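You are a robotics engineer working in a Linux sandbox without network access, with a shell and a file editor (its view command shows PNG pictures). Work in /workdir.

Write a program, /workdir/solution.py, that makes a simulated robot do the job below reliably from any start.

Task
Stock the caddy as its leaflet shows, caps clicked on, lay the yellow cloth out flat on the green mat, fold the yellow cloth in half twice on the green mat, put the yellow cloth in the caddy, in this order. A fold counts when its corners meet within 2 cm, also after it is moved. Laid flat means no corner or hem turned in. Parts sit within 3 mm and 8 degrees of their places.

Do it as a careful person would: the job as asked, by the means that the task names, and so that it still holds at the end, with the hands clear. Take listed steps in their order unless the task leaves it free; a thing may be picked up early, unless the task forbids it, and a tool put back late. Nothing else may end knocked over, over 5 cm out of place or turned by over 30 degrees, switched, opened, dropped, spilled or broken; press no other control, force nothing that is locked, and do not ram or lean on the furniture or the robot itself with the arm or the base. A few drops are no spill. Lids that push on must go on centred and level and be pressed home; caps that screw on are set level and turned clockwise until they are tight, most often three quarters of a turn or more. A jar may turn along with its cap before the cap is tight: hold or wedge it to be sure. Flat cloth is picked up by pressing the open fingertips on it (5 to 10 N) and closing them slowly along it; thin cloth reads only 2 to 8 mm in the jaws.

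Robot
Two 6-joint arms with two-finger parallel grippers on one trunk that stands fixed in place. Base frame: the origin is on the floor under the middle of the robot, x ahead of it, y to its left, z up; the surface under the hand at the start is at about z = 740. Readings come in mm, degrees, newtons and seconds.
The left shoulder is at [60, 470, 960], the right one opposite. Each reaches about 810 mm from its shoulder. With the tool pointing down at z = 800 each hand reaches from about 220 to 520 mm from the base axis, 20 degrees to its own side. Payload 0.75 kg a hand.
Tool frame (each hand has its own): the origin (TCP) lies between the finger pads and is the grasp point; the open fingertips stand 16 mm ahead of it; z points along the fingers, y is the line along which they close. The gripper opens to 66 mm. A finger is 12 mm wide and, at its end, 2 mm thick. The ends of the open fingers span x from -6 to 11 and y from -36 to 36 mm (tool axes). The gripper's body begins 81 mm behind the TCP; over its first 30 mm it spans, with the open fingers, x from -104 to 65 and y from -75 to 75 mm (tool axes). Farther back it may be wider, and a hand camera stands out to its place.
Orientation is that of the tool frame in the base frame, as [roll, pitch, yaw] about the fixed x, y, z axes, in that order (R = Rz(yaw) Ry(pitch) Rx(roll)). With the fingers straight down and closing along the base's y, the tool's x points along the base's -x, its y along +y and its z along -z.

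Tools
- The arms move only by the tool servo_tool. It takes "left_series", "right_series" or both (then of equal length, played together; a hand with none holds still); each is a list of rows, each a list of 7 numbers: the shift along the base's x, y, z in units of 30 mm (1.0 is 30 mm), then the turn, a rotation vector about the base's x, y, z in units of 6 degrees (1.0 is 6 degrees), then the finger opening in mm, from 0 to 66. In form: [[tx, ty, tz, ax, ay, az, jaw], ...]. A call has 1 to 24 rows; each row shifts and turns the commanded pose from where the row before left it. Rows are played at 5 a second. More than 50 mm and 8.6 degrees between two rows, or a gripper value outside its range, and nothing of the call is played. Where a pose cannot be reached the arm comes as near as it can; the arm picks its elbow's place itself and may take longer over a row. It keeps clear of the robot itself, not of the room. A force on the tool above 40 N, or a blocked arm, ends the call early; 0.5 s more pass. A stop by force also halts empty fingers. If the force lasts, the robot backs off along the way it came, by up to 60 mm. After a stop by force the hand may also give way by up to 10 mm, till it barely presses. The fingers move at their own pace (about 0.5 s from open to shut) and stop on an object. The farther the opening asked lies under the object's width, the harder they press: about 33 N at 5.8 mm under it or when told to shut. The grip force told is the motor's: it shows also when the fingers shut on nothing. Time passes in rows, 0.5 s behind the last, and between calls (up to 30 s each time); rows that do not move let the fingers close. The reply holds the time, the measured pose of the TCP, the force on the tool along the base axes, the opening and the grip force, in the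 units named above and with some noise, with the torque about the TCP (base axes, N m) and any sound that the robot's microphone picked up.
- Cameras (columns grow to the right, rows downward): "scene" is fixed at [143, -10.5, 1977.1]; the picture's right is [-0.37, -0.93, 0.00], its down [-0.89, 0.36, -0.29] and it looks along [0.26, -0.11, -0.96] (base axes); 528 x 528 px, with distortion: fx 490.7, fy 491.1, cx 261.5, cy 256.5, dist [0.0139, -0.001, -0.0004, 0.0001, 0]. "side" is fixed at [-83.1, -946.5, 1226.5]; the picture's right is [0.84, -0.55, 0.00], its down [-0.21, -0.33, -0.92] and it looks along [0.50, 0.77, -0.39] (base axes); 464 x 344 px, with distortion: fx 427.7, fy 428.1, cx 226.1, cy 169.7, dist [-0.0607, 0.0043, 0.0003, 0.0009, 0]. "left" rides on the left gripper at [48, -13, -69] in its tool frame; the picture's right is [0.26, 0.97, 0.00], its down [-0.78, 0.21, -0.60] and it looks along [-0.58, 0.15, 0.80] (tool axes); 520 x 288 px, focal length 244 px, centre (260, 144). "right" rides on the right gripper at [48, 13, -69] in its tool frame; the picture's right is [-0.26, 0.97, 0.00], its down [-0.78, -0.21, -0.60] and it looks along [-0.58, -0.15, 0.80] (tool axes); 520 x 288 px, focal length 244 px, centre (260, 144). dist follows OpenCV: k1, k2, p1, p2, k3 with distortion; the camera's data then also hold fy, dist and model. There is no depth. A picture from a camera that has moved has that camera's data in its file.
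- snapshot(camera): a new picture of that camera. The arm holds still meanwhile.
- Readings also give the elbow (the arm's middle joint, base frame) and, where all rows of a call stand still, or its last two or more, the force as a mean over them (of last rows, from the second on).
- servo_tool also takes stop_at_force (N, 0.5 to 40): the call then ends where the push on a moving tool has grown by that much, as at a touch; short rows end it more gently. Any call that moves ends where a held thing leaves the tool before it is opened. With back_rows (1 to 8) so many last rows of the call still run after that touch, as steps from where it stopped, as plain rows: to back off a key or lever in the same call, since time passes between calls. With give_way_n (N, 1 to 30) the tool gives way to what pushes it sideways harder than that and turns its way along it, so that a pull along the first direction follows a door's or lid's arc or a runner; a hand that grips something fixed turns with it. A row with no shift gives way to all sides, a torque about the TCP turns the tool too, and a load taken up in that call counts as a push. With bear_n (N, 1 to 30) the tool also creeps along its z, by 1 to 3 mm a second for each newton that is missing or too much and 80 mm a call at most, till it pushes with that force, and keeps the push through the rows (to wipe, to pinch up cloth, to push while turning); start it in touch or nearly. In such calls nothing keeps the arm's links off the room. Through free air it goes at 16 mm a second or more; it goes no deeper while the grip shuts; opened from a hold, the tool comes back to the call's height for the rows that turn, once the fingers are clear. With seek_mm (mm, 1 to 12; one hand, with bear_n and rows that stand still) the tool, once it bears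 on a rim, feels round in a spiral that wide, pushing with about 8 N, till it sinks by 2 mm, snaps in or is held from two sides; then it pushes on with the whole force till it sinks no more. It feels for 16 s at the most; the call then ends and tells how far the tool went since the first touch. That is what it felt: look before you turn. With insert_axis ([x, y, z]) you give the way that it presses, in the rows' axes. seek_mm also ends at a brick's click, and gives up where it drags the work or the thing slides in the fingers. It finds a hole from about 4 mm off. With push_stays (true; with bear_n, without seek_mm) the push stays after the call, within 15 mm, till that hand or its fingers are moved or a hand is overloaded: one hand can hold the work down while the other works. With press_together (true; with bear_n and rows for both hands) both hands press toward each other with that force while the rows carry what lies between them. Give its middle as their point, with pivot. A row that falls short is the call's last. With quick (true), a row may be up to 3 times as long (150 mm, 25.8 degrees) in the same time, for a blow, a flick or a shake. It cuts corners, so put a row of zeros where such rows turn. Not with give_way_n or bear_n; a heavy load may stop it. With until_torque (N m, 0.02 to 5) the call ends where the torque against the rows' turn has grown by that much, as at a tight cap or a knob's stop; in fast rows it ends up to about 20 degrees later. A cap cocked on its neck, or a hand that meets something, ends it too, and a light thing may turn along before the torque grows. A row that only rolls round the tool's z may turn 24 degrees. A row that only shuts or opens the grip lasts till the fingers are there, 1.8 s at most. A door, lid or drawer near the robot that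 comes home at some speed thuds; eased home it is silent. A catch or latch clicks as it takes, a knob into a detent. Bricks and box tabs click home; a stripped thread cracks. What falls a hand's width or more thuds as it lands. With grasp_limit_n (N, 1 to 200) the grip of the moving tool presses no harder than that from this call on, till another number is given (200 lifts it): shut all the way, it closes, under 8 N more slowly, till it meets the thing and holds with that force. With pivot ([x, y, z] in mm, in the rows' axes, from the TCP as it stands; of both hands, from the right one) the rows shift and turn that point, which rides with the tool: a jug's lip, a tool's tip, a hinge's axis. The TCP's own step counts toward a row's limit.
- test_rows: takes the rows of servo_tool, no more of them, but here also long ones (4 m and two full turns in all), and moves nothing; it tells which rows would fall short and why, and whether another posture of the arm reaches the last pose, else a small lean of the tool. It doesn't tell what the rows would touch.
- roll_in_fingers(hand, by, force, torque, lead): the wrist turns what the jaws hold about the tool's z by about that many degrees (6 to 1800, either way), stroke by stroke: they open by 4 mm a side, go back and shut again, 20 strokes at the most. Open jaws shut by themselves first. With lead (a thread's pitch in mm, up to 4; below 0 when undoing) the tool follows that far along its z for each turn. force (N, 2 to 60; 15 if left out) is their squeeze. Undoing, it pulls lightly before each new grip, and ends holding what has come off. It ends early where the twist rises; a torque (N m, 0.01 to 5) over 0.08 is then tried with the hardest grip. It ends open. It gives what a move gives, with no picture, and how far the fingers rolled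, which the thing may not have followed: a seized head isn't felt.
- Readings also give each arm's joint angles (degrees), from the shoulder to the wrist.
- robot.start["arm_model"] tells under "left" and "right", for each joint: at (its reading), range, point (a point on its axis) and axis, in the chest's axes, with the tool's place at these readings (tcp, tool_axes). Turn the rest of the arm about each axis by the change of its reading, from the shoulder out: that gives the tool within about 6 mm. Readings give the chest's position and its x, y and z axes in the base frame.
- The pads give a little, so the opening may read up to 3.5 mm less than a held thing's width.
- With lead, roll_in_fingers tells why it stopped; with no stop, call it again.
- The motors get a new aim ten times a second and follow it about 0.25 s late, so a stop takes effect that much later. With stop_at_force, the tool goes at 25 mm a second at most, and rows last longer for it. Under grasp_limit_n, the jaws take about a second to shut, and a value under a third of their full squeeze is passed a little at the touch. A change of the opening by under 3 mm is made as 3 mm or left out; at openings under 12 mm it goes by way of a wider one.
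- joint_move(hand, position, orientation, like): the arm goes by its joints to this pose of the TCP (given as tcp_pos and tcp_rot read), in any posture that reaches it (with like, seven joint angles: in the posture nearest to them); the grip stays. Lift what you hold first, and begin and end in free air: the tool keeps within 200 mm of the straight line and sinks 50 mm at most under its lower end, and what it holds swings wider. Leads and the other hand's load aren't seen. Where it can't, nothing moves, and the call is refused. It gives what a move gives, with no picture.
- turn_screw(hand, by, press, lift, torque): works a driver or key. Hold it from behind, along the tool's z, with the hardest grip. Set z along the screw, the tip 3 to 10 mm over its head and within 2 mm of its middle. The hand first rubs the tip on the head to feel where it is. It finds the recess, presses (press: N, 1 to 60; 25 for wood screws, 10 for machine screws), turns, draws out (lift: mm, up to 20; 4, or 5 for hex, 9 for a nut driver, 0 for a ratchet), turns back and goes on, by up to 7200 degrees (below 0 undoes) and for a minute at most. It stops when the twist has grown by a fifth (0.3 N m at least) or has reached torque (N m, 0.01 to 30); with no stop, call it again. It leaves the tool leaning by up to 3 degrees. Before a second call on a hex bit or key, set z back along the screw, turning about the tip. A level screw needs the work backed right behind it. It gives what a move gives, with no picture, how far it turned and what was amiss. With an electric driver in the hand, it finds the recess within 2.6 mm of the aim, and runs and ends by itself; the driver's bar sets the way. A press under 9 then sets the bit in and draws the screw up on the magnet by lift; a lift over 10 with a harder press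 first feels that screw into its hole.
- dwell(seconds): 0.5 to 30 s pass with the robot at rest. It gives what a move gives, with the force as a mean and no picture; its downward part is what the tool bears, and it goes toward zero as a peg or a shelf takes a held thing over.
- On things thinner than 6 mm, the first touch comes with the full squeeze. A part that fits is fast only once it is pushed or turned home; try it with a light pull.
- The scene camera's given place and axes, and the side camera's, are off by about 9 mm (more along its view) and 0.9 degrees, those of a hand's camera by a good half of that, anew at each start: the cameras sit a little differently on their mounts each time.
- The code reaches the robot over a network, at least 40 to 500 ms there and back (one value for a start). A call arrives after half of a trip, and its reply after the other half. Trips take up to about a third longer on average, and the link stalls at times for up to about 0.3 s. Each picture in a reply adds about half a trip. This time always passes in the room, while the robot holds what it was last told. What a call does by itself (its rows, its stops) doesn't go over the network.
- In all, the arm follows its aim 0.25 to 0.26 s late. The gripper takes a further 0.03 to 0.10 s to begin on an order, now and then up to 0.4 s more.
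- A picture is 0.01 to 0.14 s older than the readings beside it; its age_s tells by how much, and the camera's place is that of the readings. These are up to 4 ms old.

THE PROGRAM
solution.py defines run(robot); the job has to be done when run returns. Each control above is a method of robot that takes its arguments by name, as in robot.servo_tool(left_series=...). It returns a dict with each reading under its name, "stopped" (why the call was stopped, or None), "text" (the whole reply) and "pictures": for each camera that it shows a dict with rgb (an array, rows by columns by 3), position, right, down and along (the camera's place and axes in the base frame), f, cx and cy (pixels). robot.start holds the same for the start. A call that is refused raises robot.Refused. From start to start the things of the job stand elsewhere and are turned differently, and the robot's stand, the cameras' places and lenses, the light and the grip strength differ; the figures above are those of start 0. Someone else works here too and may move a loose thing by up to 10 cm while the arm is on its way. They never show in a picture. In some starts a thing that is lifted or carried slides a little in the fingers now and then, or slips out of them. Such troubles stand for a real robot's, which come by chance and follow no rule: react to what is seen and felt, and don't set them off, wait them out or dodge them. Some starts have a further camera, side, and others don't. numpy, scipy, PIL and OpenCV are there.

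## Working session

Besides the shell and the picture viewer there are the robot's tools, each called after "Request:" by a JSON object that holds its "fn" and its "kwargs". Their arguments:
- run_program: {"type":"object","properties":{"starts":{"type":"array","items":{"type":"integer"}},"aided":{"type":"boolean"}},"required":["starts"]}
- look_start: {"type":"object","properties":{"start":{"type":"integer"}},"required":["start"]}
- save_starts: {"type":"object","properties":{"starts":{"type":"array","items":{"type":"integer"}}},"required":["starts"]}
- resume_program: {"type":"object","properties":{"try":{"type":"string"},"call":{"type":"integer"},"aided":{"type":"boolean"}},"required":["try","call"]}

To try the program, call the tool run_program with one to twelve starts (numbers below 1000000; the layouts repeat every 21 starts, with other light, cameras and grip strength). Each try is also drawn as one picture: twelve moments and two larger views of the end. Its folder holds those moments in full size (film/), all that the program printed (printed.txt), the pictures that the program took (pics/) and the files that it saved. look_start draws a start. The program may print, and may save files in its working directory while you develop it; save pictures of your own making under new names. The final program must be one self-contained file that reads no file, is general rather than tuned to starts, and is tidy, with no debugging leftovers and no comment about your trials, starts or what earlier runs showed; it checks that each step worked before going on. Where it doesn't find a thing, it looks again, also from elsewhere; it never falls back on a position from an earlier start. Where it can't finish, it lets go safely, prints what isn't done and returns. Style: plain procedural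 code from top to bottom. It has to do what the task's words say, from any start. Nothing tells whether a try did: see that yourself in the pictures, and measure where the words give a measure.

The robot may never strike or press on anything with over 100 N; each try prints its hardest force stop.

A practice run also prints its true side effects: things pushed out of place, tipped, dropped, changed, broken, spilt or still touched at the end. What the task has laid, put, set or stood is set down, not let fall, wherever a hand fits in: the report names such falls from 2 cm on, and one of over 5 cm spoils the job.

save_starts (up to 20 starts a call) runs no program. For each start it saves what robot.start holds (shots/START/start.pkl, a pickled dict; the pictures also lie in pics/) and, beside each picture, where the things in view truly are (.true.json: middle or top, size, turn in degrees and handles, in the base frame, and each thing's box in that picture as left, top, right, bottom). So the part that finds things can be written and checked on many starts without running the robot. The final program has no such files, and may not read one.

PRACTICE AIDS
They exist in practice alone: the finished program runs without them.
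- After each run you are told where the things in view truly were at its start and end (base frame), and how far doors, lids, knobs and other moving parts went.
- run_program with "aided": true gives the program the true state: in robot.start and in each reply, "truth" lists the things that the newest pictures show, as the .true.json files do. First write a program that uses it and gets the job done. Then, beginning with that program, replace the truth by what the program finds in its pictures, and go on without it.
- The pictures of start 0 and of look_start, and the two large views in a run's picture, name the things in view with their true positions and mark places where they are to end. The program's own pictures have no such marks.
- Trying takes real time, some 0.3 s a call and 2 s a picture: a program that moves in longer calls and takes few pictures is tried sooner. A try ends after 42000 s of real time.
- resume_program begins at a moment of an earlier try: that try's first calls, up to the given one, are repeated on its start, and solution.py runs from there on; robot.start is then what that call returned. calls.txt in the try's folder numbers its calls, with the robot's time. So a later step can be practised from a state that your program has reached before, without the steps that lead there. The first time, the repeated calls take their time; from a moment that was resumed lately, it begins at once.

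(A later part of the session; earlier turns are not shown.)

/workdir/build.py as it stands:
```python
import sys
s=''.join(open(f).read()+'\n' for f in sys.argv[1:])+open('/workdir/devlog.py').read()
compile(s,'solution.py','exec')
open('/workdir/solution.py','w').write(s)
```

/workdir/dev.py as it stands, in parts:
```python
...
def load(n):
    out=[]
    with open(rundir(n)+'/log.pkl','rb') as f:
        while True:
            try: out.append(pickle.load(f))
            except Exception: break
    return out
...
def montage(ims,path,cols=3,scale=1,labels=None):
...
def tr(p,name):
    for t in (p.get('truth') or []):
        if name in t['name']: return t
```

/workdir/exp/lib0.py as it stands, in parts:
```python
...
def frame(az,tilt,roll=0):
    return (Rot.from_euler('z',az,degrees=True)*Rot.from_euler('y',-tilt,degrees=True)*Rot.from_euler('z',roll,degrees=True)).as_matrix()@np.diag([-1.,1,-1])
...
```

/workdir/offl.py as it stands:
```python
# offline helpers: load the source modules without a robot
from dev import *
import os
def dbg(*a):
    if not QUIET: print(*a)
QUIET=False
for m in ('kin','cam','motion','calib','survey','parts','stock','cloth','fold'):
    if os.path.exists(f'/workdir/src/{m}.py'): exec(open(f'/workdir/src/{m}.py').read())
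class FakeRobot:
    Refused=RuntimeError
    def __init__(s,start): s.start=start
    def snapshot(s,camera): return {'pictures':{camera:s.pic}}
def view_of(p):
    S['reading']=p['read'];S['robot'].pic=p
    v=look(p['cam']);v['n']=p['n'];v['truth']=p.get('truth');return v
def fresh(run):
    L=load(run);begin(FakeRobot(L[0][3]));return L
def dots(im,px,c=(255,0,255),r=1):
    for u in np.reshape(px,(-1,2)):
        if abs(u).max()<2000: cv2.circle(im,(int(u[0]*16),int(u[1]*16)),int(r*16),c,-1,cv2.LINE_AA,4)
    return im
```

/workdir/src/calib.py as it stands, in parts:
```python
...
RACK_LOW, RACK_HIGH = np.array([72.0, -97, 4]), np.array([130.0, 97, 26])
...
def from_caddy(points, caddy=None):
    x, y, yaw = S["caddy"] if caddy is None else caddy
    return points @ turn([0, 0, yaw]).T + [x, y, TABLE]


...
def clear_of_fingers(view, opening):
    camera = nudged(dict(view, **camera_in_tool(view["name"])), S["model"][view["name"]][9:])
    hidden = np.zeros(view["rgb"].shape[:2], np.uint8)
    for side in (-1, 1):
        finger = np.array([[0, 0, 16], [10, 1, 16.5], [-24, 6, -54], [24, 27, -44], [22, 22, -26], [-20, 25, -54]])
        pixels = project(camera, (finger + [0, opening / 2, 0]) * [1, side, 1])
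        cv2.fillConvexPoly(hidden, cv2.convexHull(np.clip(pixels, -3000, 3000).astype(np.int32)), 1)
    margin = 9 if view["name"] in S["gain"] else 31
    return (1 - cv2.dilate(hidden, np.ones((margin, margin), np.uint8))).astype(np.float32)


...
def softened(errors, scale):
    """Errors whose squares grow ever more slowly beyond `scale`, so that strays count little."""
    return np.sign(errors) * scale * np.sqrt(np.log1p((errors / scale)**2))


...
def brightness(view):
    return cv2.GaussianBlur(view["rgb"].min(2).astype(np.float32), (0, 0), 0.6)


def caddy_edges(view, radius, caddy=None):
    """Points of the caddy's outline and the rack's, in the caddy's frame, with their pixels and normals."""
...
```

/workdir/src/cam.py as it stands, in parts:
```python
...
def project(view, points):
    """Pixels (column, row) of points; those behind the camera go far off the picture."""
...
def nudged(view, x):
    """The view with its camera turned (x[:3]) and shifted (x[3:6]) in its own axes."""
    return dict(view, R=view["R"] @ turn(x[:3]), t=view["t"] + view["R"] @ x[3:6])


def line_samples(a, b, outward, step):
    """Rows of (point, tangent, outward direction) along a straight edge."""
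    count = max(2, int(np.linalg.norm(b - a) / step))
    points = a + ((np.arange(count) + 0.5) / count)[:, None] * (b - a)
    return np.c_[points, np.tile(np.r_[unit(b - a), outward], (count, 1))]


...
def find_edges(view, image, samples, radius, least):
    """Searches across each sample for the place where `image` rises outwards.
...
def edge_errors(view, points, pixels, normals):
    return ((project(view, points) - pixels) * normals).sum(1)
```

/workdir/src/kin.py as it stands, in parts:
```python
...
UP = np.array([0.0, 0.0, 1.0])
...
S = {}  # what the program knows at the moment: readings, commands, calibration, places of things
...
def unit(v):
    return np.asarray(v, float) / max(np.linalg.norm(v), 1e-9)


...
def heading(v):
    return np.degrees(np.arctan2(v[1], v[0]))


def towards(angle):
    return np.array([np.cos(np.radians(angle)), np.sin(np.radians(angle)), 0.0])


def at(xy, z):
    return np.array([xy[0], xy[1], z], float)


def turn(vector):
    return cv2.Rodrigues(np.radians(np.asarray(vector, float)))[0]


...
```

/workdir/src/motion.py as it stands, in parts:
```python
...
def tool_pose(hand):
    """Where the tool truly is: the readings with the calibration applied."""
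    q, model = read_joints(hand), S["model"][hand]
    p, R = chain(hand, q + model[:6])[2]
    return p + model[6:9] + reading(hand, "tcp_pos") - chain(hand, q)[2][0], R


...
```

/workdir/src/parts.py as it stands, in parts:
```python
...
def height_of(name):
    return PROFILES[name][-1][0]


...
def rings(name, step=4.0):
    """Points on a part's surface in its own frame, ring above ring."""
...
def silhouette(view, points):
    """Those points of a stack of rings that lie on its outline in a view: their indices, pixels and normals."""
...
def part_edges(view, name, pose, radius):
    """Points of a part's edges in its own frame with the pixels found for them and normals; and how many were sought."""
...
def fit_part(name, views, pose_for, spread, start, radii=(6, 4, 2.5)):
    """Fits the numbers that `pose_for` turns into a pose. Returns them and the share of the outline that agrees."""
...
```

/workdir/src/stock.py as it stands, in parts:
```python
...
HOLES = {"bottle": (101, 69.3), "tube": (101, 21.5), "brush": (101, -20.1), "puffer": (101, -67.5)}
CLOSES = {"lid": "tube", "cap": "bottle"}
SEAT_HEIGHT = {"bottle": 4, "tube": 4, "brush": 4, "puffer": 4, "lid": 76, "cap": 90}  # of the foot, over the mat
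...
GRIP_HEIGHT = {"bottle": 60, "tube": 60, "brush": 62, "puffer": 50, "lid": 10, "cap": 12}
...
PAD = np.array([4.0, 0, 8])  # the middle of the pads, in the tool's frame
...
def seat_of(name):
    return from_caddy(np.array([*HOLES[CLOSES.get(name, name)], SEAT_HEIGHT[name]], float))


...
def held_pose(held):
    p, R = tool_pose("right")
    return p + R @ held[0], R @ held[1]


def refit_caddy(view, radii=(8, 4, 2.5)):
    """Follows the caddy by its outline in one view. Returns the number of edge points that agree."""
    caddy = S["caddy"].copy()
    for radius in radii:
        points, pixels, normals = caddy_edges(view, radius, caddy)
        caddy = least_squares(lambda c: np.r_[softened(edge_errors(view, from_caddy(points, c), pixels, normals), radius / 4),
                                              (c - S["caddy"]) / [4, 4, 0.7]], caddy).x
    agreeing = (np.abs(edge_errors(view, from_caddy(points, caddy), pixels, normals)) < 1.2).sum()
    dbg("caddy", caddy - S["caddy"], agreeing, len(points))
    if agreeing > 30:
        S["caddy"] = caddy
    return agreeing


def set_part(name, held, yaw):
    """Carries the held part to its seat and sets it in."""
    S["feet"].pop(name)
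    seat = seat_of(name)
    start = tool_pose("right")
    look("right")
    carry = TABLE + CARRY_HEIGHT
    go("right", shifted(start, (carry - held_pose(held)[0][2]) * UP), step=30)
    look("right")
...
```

```bash
cd /workdir && python3 - <<'E'
s=open('src/calib.py').read()
s=s.replace("finger = np.array([[0, 0, 16], [10, 1, 16.5], [-24, 6, -54], [24, 27, -44], [22, 22, -26], [-20, 25, -54]])",
"finger = np.array([[0, 0, 16], [10, 1, 16.5], [-24, 6, -54], [22, 22, -26], [28, 24, -40], [27, 24, -52],\n                           [27, 4, -52], [-20, 25, -54]])")
open('src/calib.py','w').write(s)
s=open('src/stock.py').read()
old=s[s.index("def refit_caddy"):s.index("def set_part")]
new='''def without(view, poses):
    """The view with these parts, given with their poses, blanked out."""
    hidden = np.zeros(view["free"].shape, np.uint8)
    for name, (p, R) in poses.items():
        pixels = np.clip(project(view, rings(name, 20) @ R.T + p), -3000, 3000).astype(np.int32)
        for pair in zip(pixels, pixels[1:]):
            cv2.fillConvexPoly(hidden, cv2.convexHull(np.vstack(pair)), 1)
    return dict(view, free=view["free"] * (1 - cv2.dilate(hidden, np.ones((7, 7), np.uint8))))


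def hole_rims():
    """Samples of the rims of the rack's empty holes, in the caddy's frame."""
    out = [np.zeros((0, 9))]
    for name in set(HOLES) - set(S["seated"]):
        corners = rings(name)[0] + 0.5 * np.array([towards(a) for a in np.arange(0, 360, 7.5)])
        if name == "brush":
            corners = np.array([[7.5, 13.5, 0], [-7.5, 13.5, 0], [-7.5, -13.5, 0], [7.5, -13.5, 0]])
        corners = corners[::2 if name != "brush" else 1] + at(HOLES[name], RACK_HIGH[2])
        out += [line_samples(a, b, np.cross(unit(b - a), UP), 2.5) for a, b in zip(corners, np.roll(corners, -1, 0))]
    return np.vstack(out)


def rack_edges(view, radius):
    """Edges of the caddy, of its empty holes and of the parts that stand in it, all placed in the room."""
    upright = turn([0, 0, S["caddy"][2]])
    seated = {name: (seat_of(name), upright) for name in S["seated"]}
    bare = without(view, seated)
    points, pixels, normals = caddy_edges(bare, radius)
    edges = [(from_caddy(points), pixels, normals)]
    rims = hole_rims()
    rims = np.c_[from_caddy(rims[:, :3]), rims[:, 3:6] @ upright.T, rims[:, 6:] @ upright.T]
    if len(rims):
        pixels, normals, found = find_edges(bare, np.minimum(brightness(view), 90), rims, radius, 5)
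        edges.append((rims[found, :3], pixels[found], normals[found]))
    for name, pose in seated.items():
        distance = np.linalg.norm((pose[0] - view["t"])[:2])
        nearer = {other: at_ for other, at_ in seated.items() if np.linalg.norm((at_[0] - view["t"])[:2]) < distance - 1
                  or CLOSES.get(other) == name}
        points, pixels, normals = part_edges(without(view, nearer), name, pose, radius)[0]
        above = points[:, 2] > RACK_HIGH[2]
        edges.append((points[above] @ upright.T + pose[0], pixels[above], normals[above]))
    return [np.vstack(column) for column in zip(*edges)]


def sight_rack(view):
    """How far the rack truly lies from where it is expected, as seen from here; and how many edge points agree."""
    x = np.zeros(6)
    for radius in (10, 6, 3.5, 2.5):
        edges = rack_edges(nudged(view, x), radius)
        x = least_squares(lambda x: np.r_[0.5 * softened(edge_errors(nudged(view, x), *edges), radius / 4),
                                          x / [0.3, 0.3, 0.3, 4, 4, 4]], x).x
    fitted = nudged(view, x)
    seat = seat_of("brush")
    return lambda point: (point - fitted["t"]) @ fitted["R"] @ view["R"].T + view["t"], (np.abs(edge_errors(fitted, *edges)) < 1.2).sum()


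def sight_held(name, view, held):
    """The held part's pose in the tool's frame as the camera shows it, and how well that fits."""
    p, R = tool_pose("right")
    grip = held[0] + held[1][:, 2] * GRIP_HEIGHT[name]

    def in_tool(x):
        turned = turn([x[3], x[4], 0]) @ held[1] @ turn([0, 0, x[5]])
        return grip + x[:3] - turned[:, 2] * GRIP_HEIGHT[name], turned

    def in_room(x):
        return p + R @ in_tool(x)[0], R @ in_tool(x)[1]

    x, fit = fit_part(name, [view], in_room, np.array([3, 1, 3, 1.5, 3, 4.0]), np.zeros(6), (12, 7, 4, 2.5))
    dbg("held", name, x, round(fit, 2))
    return in_tool(x), fit


'''
s=s.replace(old,new)
open('src/stock.py','w').write(s)
E
cat > t12.py <<'E'
from offl import *
import pickle
N=dict(bottle='blue spray bottle',tube='swab tube',brush='yellow dusting brush',puffer='red air puffer',cap='orange spray cap',lid='green swab lid')
ims=[]
for st,items in ((5,[('bottle',43,47,50,[]),('tube',68,72,75,['bottle']),('brush',93,97,100,['bottle','tube']),('puffer',118,122,125,['bottle','tube']),('lid',142,146,149,['bottle','tube']),('cap',167,171,174,['bottle','tube'])]),
  (13,[('bottle',43,47,50,[]),('tube',75,79,82,[]),('brush',100,104,107,['tube']),('puffer',125,129,132,['tube','brush']),('lid',156,160,163,['tube','brush'])]),(0,[('bottle',43,47,50,[]),('tube',68,72,75,['bottle'])])):
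    fresh(f'runs/007_start{st}');V,s=pickle.load(open(f'/tmp/st{st}.pkl','rb'));S.update(s)
    for name,n0,n1,n2,seated in items:
        S['seated']=seated
        v=V[n0];p,R=v['tool'];az=heading(-R[:,0]);foot=p+R@PAD-GRIP_HEIGHT[name]*UP
        held=((foot-p)@R,R.T@turn([0,0,az+(90 if name=='brush' else 0)]))
        for n in (n1,n2):
            v=V[n];tool_pose=lambda h:v['tool'];v['free']=clear_of_fingers(v,v['w'])
            QUIET=True;h,fit=sight_held(name,v,held);hp=held_pose(h)
            f,cnt=sight_rack(without(v,{name:hp}))
            est=(hp[0]+hp[1][:,2]*height_of(name)/2-f(seat_of(name)))@turn([0,0,S['caddy'][2]])
            t=tr(v,N[name]);c=tr(v,'white cleaning')
            true=np.r_[(np.array(t['centre'])-c['centre'])[:2]-HOLES[CLOSES.get(name,name)],t['centre'][2]-740-SEAT_HEIGHT[name]]
            print(st,n,name,'err',(est-true).round(1),'rack shift',(f(seat_of(name))-seat_of(name)).round(1),cnt,'tilt',np.degrees(np.arccos(hp[1][2,2])).round(1),t['tilt'],round(fit,2))
            if n==n2 and st!=0:
                w=without(v,{name:hp});im=(v['rgb']*(.6+.6*w['free'][...,None])).clip(0,255).astype(np.uint8)
                dots(im,project(v,f(rack_edges(w,4)[0])),r=.6);dots(im,silhouette(v,rings(name)@hp[1].T+hp[0])[1],(0,255,255),.5);ims.append(im[::-1,::-1])
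montage(ims[:9],'v/a.jpg',3,1)
E
python3 t12.py | grep -v held
```

```text
5 47 bottle err [-216.    95.1   73. ] rack shift [-0.5 -0.9  0.4] 65 tilt 15.1 1 0.0
5 50 bottle err [-263.2   88.2  163.5] rack shift [ 0.6 -2.1 -2.1] 54 tilt 15.1 1 0.0
5 72 tube err [-221.6  140.8   82.5] rack shift [-1.1 -2.4 -0.6] 95 tilt 9.7 1 0.0
5 75 tube err [-266.6  138.5  165.4] rack shift [-1.1 -2.1 -1.4] 60 tilt 9.7 1 0.0
5 97 brush err [-219.6  192.4   81.2] rack shift [-0.7 -5.   0.7] 111 tilt 15.7 0 0.0
5 100 brush err [-266.4  181.7  167. ] rack shift [ 0.1 -2.3 -1.2] 50 tilt 15.7 1 0.0
5 122 puffer err [-214.4  237.2   83.8] rack shift [-0.8 -2.1  0.1] 72 tilt 16.2 1 0.0
5 125 puffer err [-257.4  229.2  173.7] rack shift [-0.8 -3.1 -0.7] 39 tilt 16.2 2 0.0
5 146 lid err [-219.3  149.   137.1] rack shift [-0.9 -3.5  0.1] 123 tilt 9.8 1 0.0
5 149 lid err [-261.5  144.1  152.3] rack shift [-1.8 -5.6  0.9] 93 tilt 9.8 0 0.0
5 171 cap err [-216.5  101.5  125. ] rack shift [-1.3 -1.9 -0.8] 114 tilt 16.1 2 0.0
5 174 cap err [-260.9   89.8  127.6] rack shift [-0.9 -2.1 -1.5] 57 tilt 16.1 0 0.0
13 47 bottle err [-201.2   -1.5   71.2] rack shift [-0.2  0.2 -0.5] 12 tilt 40.6 3 0.0
13 50 bottle err [-247.2  -15.5  164.4] rack shift [ 0.7  1.2 -0.7] 92 tilt 40.6 2 0.0
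13 79 tube err [-201.7   39.5   82.3] rack shift [ 0.  -0.1 -0.5] 106 tilt 21.5 1 0.0
13 82 tube err [-248.4   31.   164.3] rack shift [ 0.7  0.3 -1.5] 68 tilt 21.5 1 0.0
13 104 brush err [-195.7   90.2   80.2] rack shift [-1.5 -1.7  0.1] 156 tilt 21.6 3 0.0
13 107 brush err [-242.9   75.   161.3] rack shift [-1.2 -0.5 -1.1] 60 tilt 21.6 1 0.0
13 129 puffer err [-187.2  129.8   84.2] rack shift [-2.1  0.2 -0.4] 103 tilt 15.9 2 0.0
13 132 puffer err [-234.1  121.7  173.9] rack shift [-2.1 -0.7 -1.1] 41 tilt 15.9 1 0.0
13 160 lid err [-189.2   44.9  134.7] rack shift [-2.3 -1.1 -0.6] 152 tilt 15.5 1 0.0
13 163 lid err [-236.1   34.9  152.8] rack shift [-1.4 -1.1 -0.7] 126 tilt 15.5 0 0.0
0 47 bottle err [-176.1  -62.3   70.6] rack shift [ 0.5 -1.6 -0.9] 130 tilt 15.9 3 0.0
0 50 bottle err [-221.9  -68.4  147.8] rack shift [ 1.3 -1.5 -2.1] 68 tilt 15.9 2 0.0
0 72 tube err [-181.9  -17.8   68.8] rack shift [ 0.3 -1.6 -0.4] 95 tilt 22.4 1 0.0
0 75 tube err [-227.1  -23.8  147.2] rack shift [ 0.5 -1.6 -0.8] 58 tilt 22.4 1 0.0
```

View /workdir/v/a.jpg

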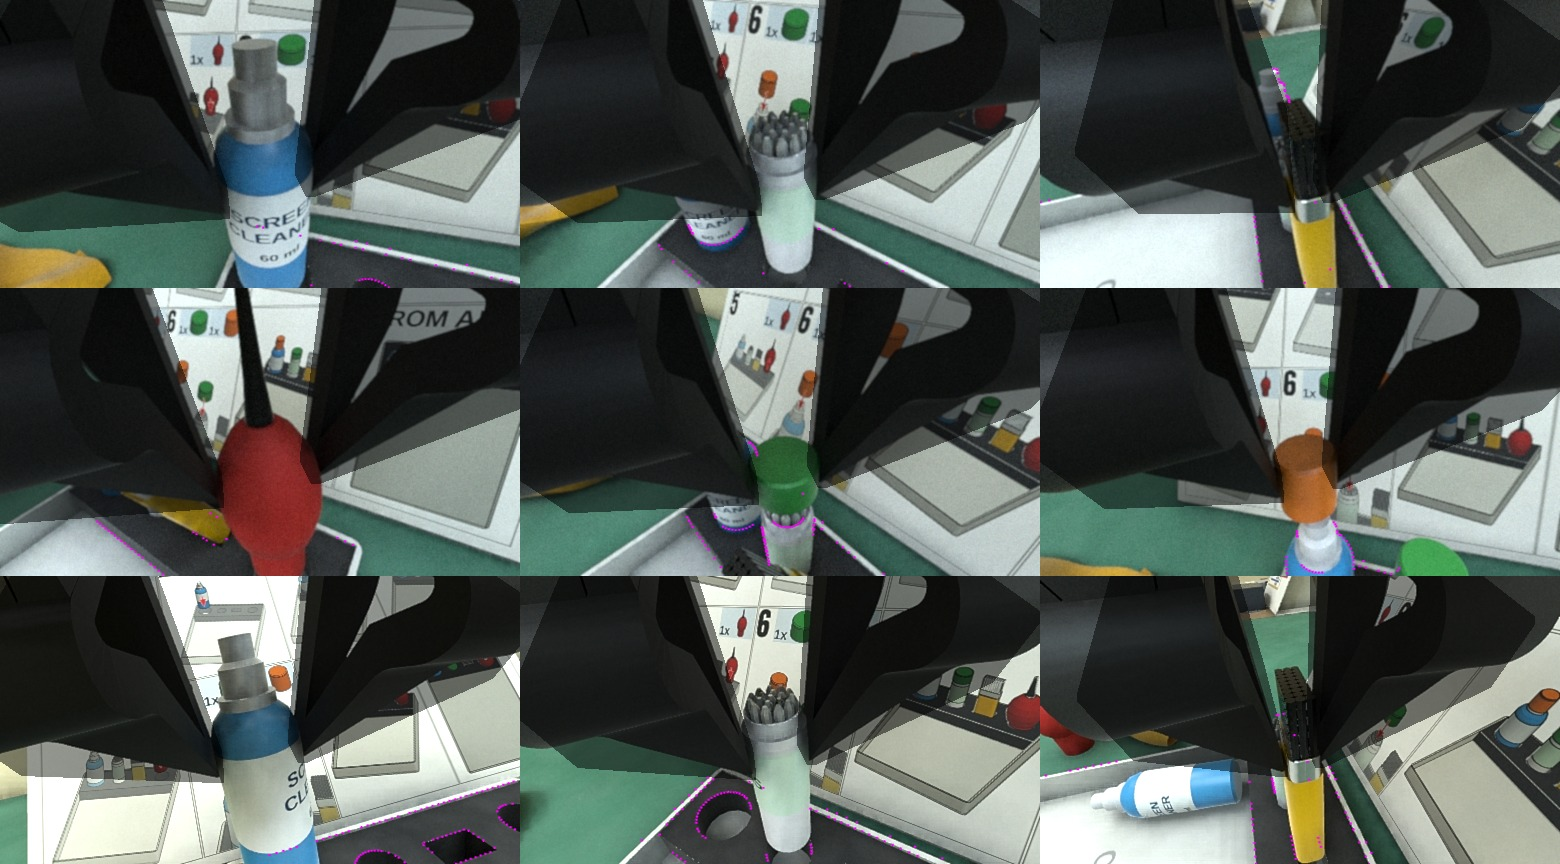

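```bash
cd /workdir; wc -l src/*.py; cat b.sh devlog.py; ls runs exp
```

```text
  263 src/calib.py
   96 src/cam.py
  114 src/kin.py
  153 src/motion.py
  182 src/parts.py
  301 src/stock.py
   44 src/survey.py
 1153 total
#!/bin/sh
# b.sh exp/x.py : library + experiment -> solution.py
cd /workdir; L=""; for m in kin cam motion calib survey parts stock cloth fold; do [ -f src/$m.py ] && L="$L src/$m.py"; done
python3 build.py $L "$@"

# ---- dev logging (not part of the final program)
import pickle as _pk
class _Log:
    def __init__(s, r):
        s._r = r; s.Refused = r.Refused; s.start = r.start; s.n = 0; s.truth = r.start.get('truth'); s.t = 0
        s._f = open('log.pkl', 'wb'); s._w('start', {}, r.start)
    def _w(s, name, kw, rep):
        _pk.dump((s.n, name, kw, rep), s._f); s._f.flush()
    def __getattr__(s, name):
        f = getattr(s._r, name)
        def g(**kw):
            rep = f(**kw); s.n += 1
            if rep.get('truth'): s.truth = rep['truth']
            s.t = rep.get('time', s.t)
            s._w(name, kw, rep)
            return rep
        return g
_run = run
def run(robot):
    import builtins
    lg = _Log(robot)
    globals()['LOG'] = lg
    globals()['print'] = lambda *a, **k: builtins.print('[%d %.0fs]' % (lg.n, lg.t), *a, flush=True, **k)
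    np.set_printoptions(precision=1, suppress=True, linewidth=200)
    _run(lg)
def dbg(*a):
    import builtins
    with open('dbg.txt','a') as f: builtins.print('[%d %.0fs]' % (LOG.n, LOG.t), *a, file=f)
def true(name):
    for t in LOG.truth or []:
        if name in t['name']: return t
exp:
e1.py
e2.py
e3.py
e4.py
e5.py
lib0.py

runs:
002_start0
003_start1
003_start2
003_start3
003_start4
004_start16
004_start6
004_start7
005_start0
005_start1
005_start11
005_start13
005_start17
005_start5
005_start8
005_start9
006_start1
007_start0
007_start13
007_start5
```

```bash
cd /workdir; cat src/kin.py src/cam.py src/motion.py
```

```text
import numpy as np
import cv2
from scipy import ndimage
from scipy.optimize import least_squares
from scipy.spatial.transform import Rotation

# Lengths are in mm and angles in degrees. A pose is a pair (position, rotation matrix).

HANDS = ("left", "right")
TABLE = 740.0
UP = np.array([0.0, 0.0, 1.0])
SHOULDER = {"left": np.array([60.0, 470.0, 960.0]), "right": np.array([60.0, -470.0, 960.0])}
UPPER_ARM = np.array([59.55, 0.0, 300.0])
FOREARM = 300.0
HAND_LENGTH = 199.7
FLANGE_TO_TOOL = np.array([[0.0, 0, 1], [0, 1, 0], [-1, 0, 0]])
JOINT_LOW = np.array([-170, -100, 20, -170, -100, -170])
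JOINT_HIGH = np.array([170, 67, 172, 170, 122, 170])
OPEN = 66.0
TIP = 16.0

S = {}  # what the program knows at the moment: readings, commands, calibration, places of things


# ---------------------------------------------------------------- geometry and kinematics

def unit(v):
    return np.asarray(v, float) / max(np.linalg.norm(v), 1e-9)


def wrap(angle):
    return (angle + 180.0) % 360.0 - 180.0


def heading(v):
    return np.degrees(np.arctan2(v[1], v[0]))


def towards(angle):
    return np.array([np.cos(np.radians(angle)), np.sin(np.radians(angle)), 0.0])


def at(xy, z):
    return np.array([xy[0], xy[1], z], float)


def turn(vector):
    return cv2.Rodrigues(np.radians(np.asarray(vector, float)))[0]


def turn_vector(R):
    return Rotation.from_matrix(R).as_rotvec(degrees=True)


def tool_frame(azimuth, lean, roll=0.0):
    """Fingers leaning from straight down towards azimuth; without roll they close along a level line."""
    return turn([0, 0, azimuth]) @ turn([0, -lean, 0]) @ turn([0, 0, roll]) @ np.diag([-1.0, 1, -1])


def chain(hand, q):
    """Axes of the six joints, a point on each, and the tool's pose."""
    R = turn([0, 0, q[0]])
    axes = [UP, R[:, 1], R[:, 1]]
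    elbow = SHOULDER[hand] + R @ turn([0, q[1], 0]) @ UPPER_ARM
    R = R @ turn([0, q[1] + q[2] - 90, 0])
    wrist = elbow + FOREARM * R[:, 0]
    axes.append(R[:, 0])
    R = R @ turn([q[3], 0, 0])
    axes.append(R[:, 1])
    R = R @ turn([0, q[4], 0]) @ turn([q[5], 0, 0])
    axes.append(R[:, 0])
    points = [SHOULDER[hand], SHOULDER[hand], elbow, wrist, wrist, wrist]
    return np.array(axes), np.array(points), (wrist + HAND_LENGTH * R[:, 0], R @ FLANGE_TO_TOOL)


def joints_for(hand, pose, near=None):
    """Joint angles for a pose, elbow up, with the wrist turned nearest to `near`."""
    p, R = pose
    d = p - HAND_LENGTH * R[:, 2] - SHOULDER[hand]
    upper, span = np.linalg.norm(UPPER_ARM), np.linalg.norm(d)
    rise = np.degrees(np.arctan2(d[2], np.hypot(d[0], d[1])))
    at_shoulder = np.degrees(np.arccos(np.clip((upper**2 + span**2 - FOREARM**2) / (2 * upper * span), -1, 1)))
    at_wrist = np.degrees(np.arccos(np.clip((FOREARM**2 + span**2 - upper**2) / (2 * FOREARM * span), -1, 1)))
    q0 = heading(d)
    q1 = np.degrees(np.arctan2(UPPER_ARM[2], UPPER_ARM[0])) - rise - at_shoulder
    q2 = at_wrist - rise + 90 - q1
    M = (turn([0, 0, q0]) @ turn([0, at_wrist - rise, 0])).T @ R @ FLANGE_TO_TOOL.T
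    q3, q5 = np.degrees([np.arctan2(M[1, 0], -M[2, 0]), np.arctan2(M[0, 1], M[0, 2])])
    q4 = np.degrees(np.arccos(np.clip(M[0, 0], -1, 1)))
    options = [np.array([q0, q1, q2, q3, q4, q5]), np.array([q0, q1, q2, q3 + 180, -q4, q5 + 180])]
    if near is None:
        options[1][3:] = wrap(options[1][3:])
        return min(options, key=lambda q: abs(q[3]))
    return min((near + wrap(q - near) for q in options), key=lambda q: np.abs(q - near).sum())


def within_limits(q):
    return bool(np.all(q >= JOINT_LOW) and np.all(q <= JOINT_HIGH))


def blend(a, b, s):
    return a[0] + s * (b[0] - a[0]), turn(s * turn_vector(b[1] @ a[1].T)) @ a[1]


def gravity_levers(hand, q):
    """How strongly the arm's weight turns each joint, in rough units."""
    axes, points, (tcp, _) = chain(hand, q)
    masses = [(0.5 * (points[1] + points[2]), 0.8, 2), (0.5 * (points[2] + points[3]), 0.9, 3),
              (0.6 * points[3] + 0.4 * tcp, 1.0, 5)]
    levers = np.zeros(6)
    for middle, mass, joints in masses:
        levers[:joints] += mass * (np.cross(middle - points, -UP) * axes).sum(1)[:joints] / 1000
    return levers

# ---------------------------------------------------------------- cameras and outlines

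def project(view, points):
    """Pixels (column, row) of points; those behind the camera go far off the picture."""
    c = (points - view["t"]) @ view["R"]
    depth = c[..., 2:]
    xy = np.where(depth > 5, c[..., :2] / np.maximum(depth, 5), 50.0)
    r2 = np.minimum((xy**2).sum(-1, keepdims=True), 1.5)
    return xy * (1 + view["k"][0] * r2 + view["k"][1] * r2**2) * view["f"] + view["centre"]


def rays(view, pixels):
    seen = (np.asarray(pixels, float) - view["centre"]) / view["f"]
    xy = seen
    for _ in range(4):
        r2 = (xy**2).sum(-1, keepdims=True)
        xy = seen / (1 + view["k"][0] * r2 + view["k"][1] * r2**2)
    d = np.concatenate([xy, np.ones_like(xy[..., :1])], -1) @ view["R"].T
    return d / np.linalg.norm(d, axis=-1, keepdims=True)


def on_plane(view, pixels, z):
    d = rays(view, pixels)
    return view["t"] + d * (z - view["t"][2]) / np.minimum(d[..., 2:], -1e-3)


def sample(image, pixels, outside=0.0, order=1):
    return ndimage.map_coordinates(image, [pixels[..., 1], pixels[..., 0]], order=order, cval=outside)


def raw_view(name, picture):
    """A picture with its camera as the robot reports it."""
    u, _, v = np.linalg.svd(np.array([picture["right"], picture["down"], picture["along"]], float).T)
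    return {"name": name, "rgb": picture["rgb"], "R": u @ v, "t": np.array(picture["position"], float),
            "f": np.array([picture["f"], picture.get("fy", picture["f"])], float),
            "centre": np.array([picture["cx"], picture["cy"]]) - 0.5, "k": list(picture.get("dist", [0, 0]))[:2],
            "free": np.ones(picture["rgb"].shape[:2], np.float32)}


def nudged(view, x):
    """The view with its camera turned (x[:3]) and shifted (x[3:6]) in its own axes."""
    return dict(view, R=view["R"] @ turn(x[:3]), t=view["t"] + view["R"] @ x[3:6])


def line_samples(a, b, outward, step):
    """Rows of (point, tangent, outward direction) along a straight edge."""
    count = max(2, int(np.linalg.norm(b - a) / step))
    points = a + ((np.arange(count) + 0.5) / count)[:, None] * (b - a)
    return np.c_[points, np.tile(np.r_[unit(b - a), outward], (count, 1))]


def box_outline(low, high, eye, step):
    """Samples of those edges of an upright box that form its outline seen from `eye`."""
    ends, out = np.array([low, high], float), []
    for along in range(3):
        i, j = (along + 1) % 3, (along + 2) % 3
        for si in (0, 1):
            for sj in (0, 1):
                if ((eye[i] > ends[si, i]) == si) == ((eye[j] > ends[sj, j]) == sj):
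                    continue
                a, outward = ends[0].copy(), np.zeros(3)
                a[i], a[j] = ends[si, i], ends[sj, j]
                outward[i], outward[j] = 2 * si - 1, 2 * sj - 1
                b = a.copy()
                b[along] = ends[1, along]
                out.append(line_samples(a, b, outward, step))
    return np.vstack(out)


def find_edges(view, image, samples, radius, least):
    """Searches across each sample for the place where `image` rises outwards.

    Returns the pixels found, the outline's normals and which samples found an edge."""
    points = samples[:, :3]
    start = project(view, points)
    along = project(view, points + 0.5 * samples[:, 3:6]) - start
    along /= np.maximum(np.linalg.norm(along, axis=1, keepdims=True), 1e-9)
    normal = along[:, ::-1] * [1, -1]
    normal *= np.sign(((project(view, points + 0.5 * samples[:, 6:9]) - start) * normal).sum(1))[:, None]
    steps = np.arange(-radius - 1, radius + 1.01, 0.5)
    line = start[:, None] + steps[:, None] * normal[:, None]
    profile = sum(sample(image, line + k * along[:, None], np.nan) for k in (-1, 0, 1)) / 3
    free = sample(view["free"], line, order=0)
    rise = np.nan_to_num(profile[:, 2:] - profile[:, :-2]) * free[:, 1:-1]
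    steps = steps[1:-1]
    row = np.arange(len(points))
    best = np.clip((rise * np.exp(-0.7 * (steps / radius)**2)).argmax(1), 1, len(steps) - 2)
    before, peak, after = rise[row, best - 1], rise[row, best], rise[row, best + 1]
    offset = steps[best] + 0.5 * np.clip(0.5 * (before - after) / np.minimum(before - 2 * peak + after, -1e-6), -1, 1)
    found = (peak > least) & (free[:, len(steps) // 2 + 1] > 0) & (peak >= before) & (peak >= after)
    return start + offset[:, None] * normal, normal, found


def edge_errors(view, points, pixels, normals):
    return ((project(view, points) - pixels) * normals).sum(1)

# ---------------------------------------------------------------- moving the arms

PLAY = np.array([0.0, 0.55, 0.55, 0.3, 0.3, 0.0])  # how far each joint trails its command through friction


class Stuck(Exception):
    """The step at hand cannot be carried on."""


def call(tool, **arguments):
    try:
        reply = getattr(S["robot"], tool)(**arguments)
    except S["robot"].Refused as refusal:
        raise Stuck(f"{tool} was refused: {refusal}")
    if "time" in reply:
        S["reading"] = reply
    return reply


def reading(hand, name):
    return S["reading"][f"{hand}_{name}"]


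def read_joints(hand):
    mirror = 1 if hand == "right" else -1
    return np.delete(reading(hand, "joint angles"), 2) * np.array([mirror, 1, 1, mirror, 1, mirror])


def tool_pose(hand):
    """Where the tool truly is: the readings with the calibration applied."""
    q, model = read_joints(hand), S["model"][hand]
    p, R = chain(hand, q + model[:6])[2]
    return p + model[6:9] + reading(hand, "tcp_pos") - chain(hand, q)[2][0], R


def true_joints(hand):
    return joints_at(hand, tool_pose(hand), read_joints(hand))


def joints_at(hand, pose, near=None):
    return joints_for(hand, (pose[0] - S["model"][hand][6:9], pose[1]), near)


def reachable(hand, pose):
    return within_limits(joints_at(hand, pose))


def rows_for(hand, joints, jaws):
    """Rows that lead a hand from where it is through these joint angles, making up for friction."""
    q, play = true_joints(hand), S["play"][hand]
    offset = S["model"][hand][:6]
    last = chain(hand, q - offset + PLAY * play)[2]
    rows = []
    for goal, jaw in zip(joints, jaws):
        play = np.clip(play + (goal - q) / 0.15, -1, 1)
        q = goal
        pose = chain(hand, q - offset + PLAY * play)[2]
        rows.append(np.r_[(pose[0] - last[0]) / 30, turn_vector(pose[1] @ last[1].T) / 6, jaw])
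        last = pose
    S["play"][hand] = play
    return np.array(rows)


def send(rows, **options):
    """Plays rows for one hand or both. True if all of them ran."""
    count = len(next(iter(rows.values())))
    split = {hand: [] for hand in rows}
    for i in range(count):
        parts = max(int(max(np.linalg.norm(r[i, :3]) * 30 / 49, np.linalg.norm(r[i, 3:6]) * 6 / 8.4)) + 1
                    for r in rows.values())
        for hand, r in rows.items():
            split[hand] += [[float(v) for v in (*(r[i, :6] / parts), r[i, 6])]] * parts
    for first in range(0, len(next(iter(split.values()))), 24):
        series = {hand + "_series": r[first:first + 24] for hand, r in split.items()}
        reply = call("servo_tool", **series, **options)
        S["sounds"] += " ".join(str(value) for key, value in reply.items() if "sound" in key or "heard" in key)
        if reply["stopped"] or any("out of reach" in key for key in reply):
            dbg("STOP", reply["stopped"], [(k, v) for k, v in reply.items() if "out of reach" in k])
            for hand in rows:
                S["play"][hand] = np.zeros(6)
            return False
    return True


def steps_between(a, b, step):
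    turned = np.linalg.norm(turn_vector(b[1] @ a[1].T))
    return int(max(np.linalg.norm(b[0] - a[0]) / step, turned / min(7.0, step / 3))) + 1


def follow(paths, step=38.0, jaws=None, **options):
    """Moves hands in straight lines through their lists of poses, in time with each other."""
    S["jaw"].update(jaws or {})
    last = {hand: tool_pose(hand) for hand in paths}
    joints = {hand: [true_joints(hand)] for hand in paths}
    for goals in zip(*paths.values()):
        goals = dict(zip(paths, goals))
        count = max(steps_between(last[hand], goals[hand], step) for hand in paths)
        for hand in paths:
            for k in range(1, count + 1):
                joints[hand].append(joints_at(hand, blend(last[hand], goals[hand], k / count), joints[hand][-1]))
        last = goals
    return send({hand: rows_for(hand, q[1:], [S["jaw"][hand]] * len(q)) for hand, q in joints.items()}, **options)


def go(hand, *poses, jaw=None, **options):
    return follow({hand: poses}, jaws=None if jaw is None else {hand: jaw}, **options)


def swing(goals, jaw=None):
    """Moves hands through free air by their joints, which also unwinds the wrists."""
    ends = {hand: (true_joints(hand), joints_at(hand, pose)) for hand, pose in goals.items()}
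    count = 1
    for hand, (a, b) in ends.items():
        way = [chain(hand, a + (b - a) * s)[2] for s in np.linspace(0, 1, 7)]
        count = max(count, int(6 * max(max(np.linalg.norm(v[0] - u[0]) / 44,
                                           np.linalg.norm(turn_vector(v[1] @ u[1].T)) / 7.8)
                                       for u, v in zip(way, way[1:]))) + 1)
        if jaw is not None:
            S["jaw"][hand] = jaw
    shares = np.arange(1, count + 1)[:, None] / count
    send({hand: rows_for(hand, a + (b - a) * shares, [S["jaw"][hand]] * count) for hand, (a, b) in ends.items()})
    for hand, pose in goals.items():
        if np.abs(true_joints(hand) - ends[hand][1]).max() > 25:
            p, R = chain(hand, ends[hand][1] - S["model"][hand][:6])[2]
            mirror = 1 if hand == "right" else -1
            like = np.insert(ends[hand][1] * np.array([mirror, 1, 1, mirror, 1, mirror]), 2, 0.0)
            call("joint_move", hand=hand, position=p.tolist(), like=like.tolist(),
                 orientation=Rotation.from_matrix(R).as_euler("xyz", degrees=True).tolist())


def settle(goals, within=1.5, tries=3):
    """Repeats a short move until the soft joints have brought the tools to their poses."""
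    for _ in range(tries):
        off = {hand: [pose] for hand, pose in goals.items() if np.linalg.norm(tool_pose(hand)[0] - pose[0]) > within}
        if off:
            follow(off)


def still(hands, jaws, **options):
    """Rows that only work the fingers, one for each opening in `jaws`."""
    for hand in hands:
        S["jaw"][hand] = jaws[-1]
    return send({hand: np.c_[np.zeros((len(jaws), 6)), jaws] for hand in hands}, **options)


def shifted(pose, by):
    return pose[0] + by, pose[1]


def pose_with(point, place, R):
    """The pose that brings a point given in the tool's frame to a place."""
    return place - R @ point, R
```

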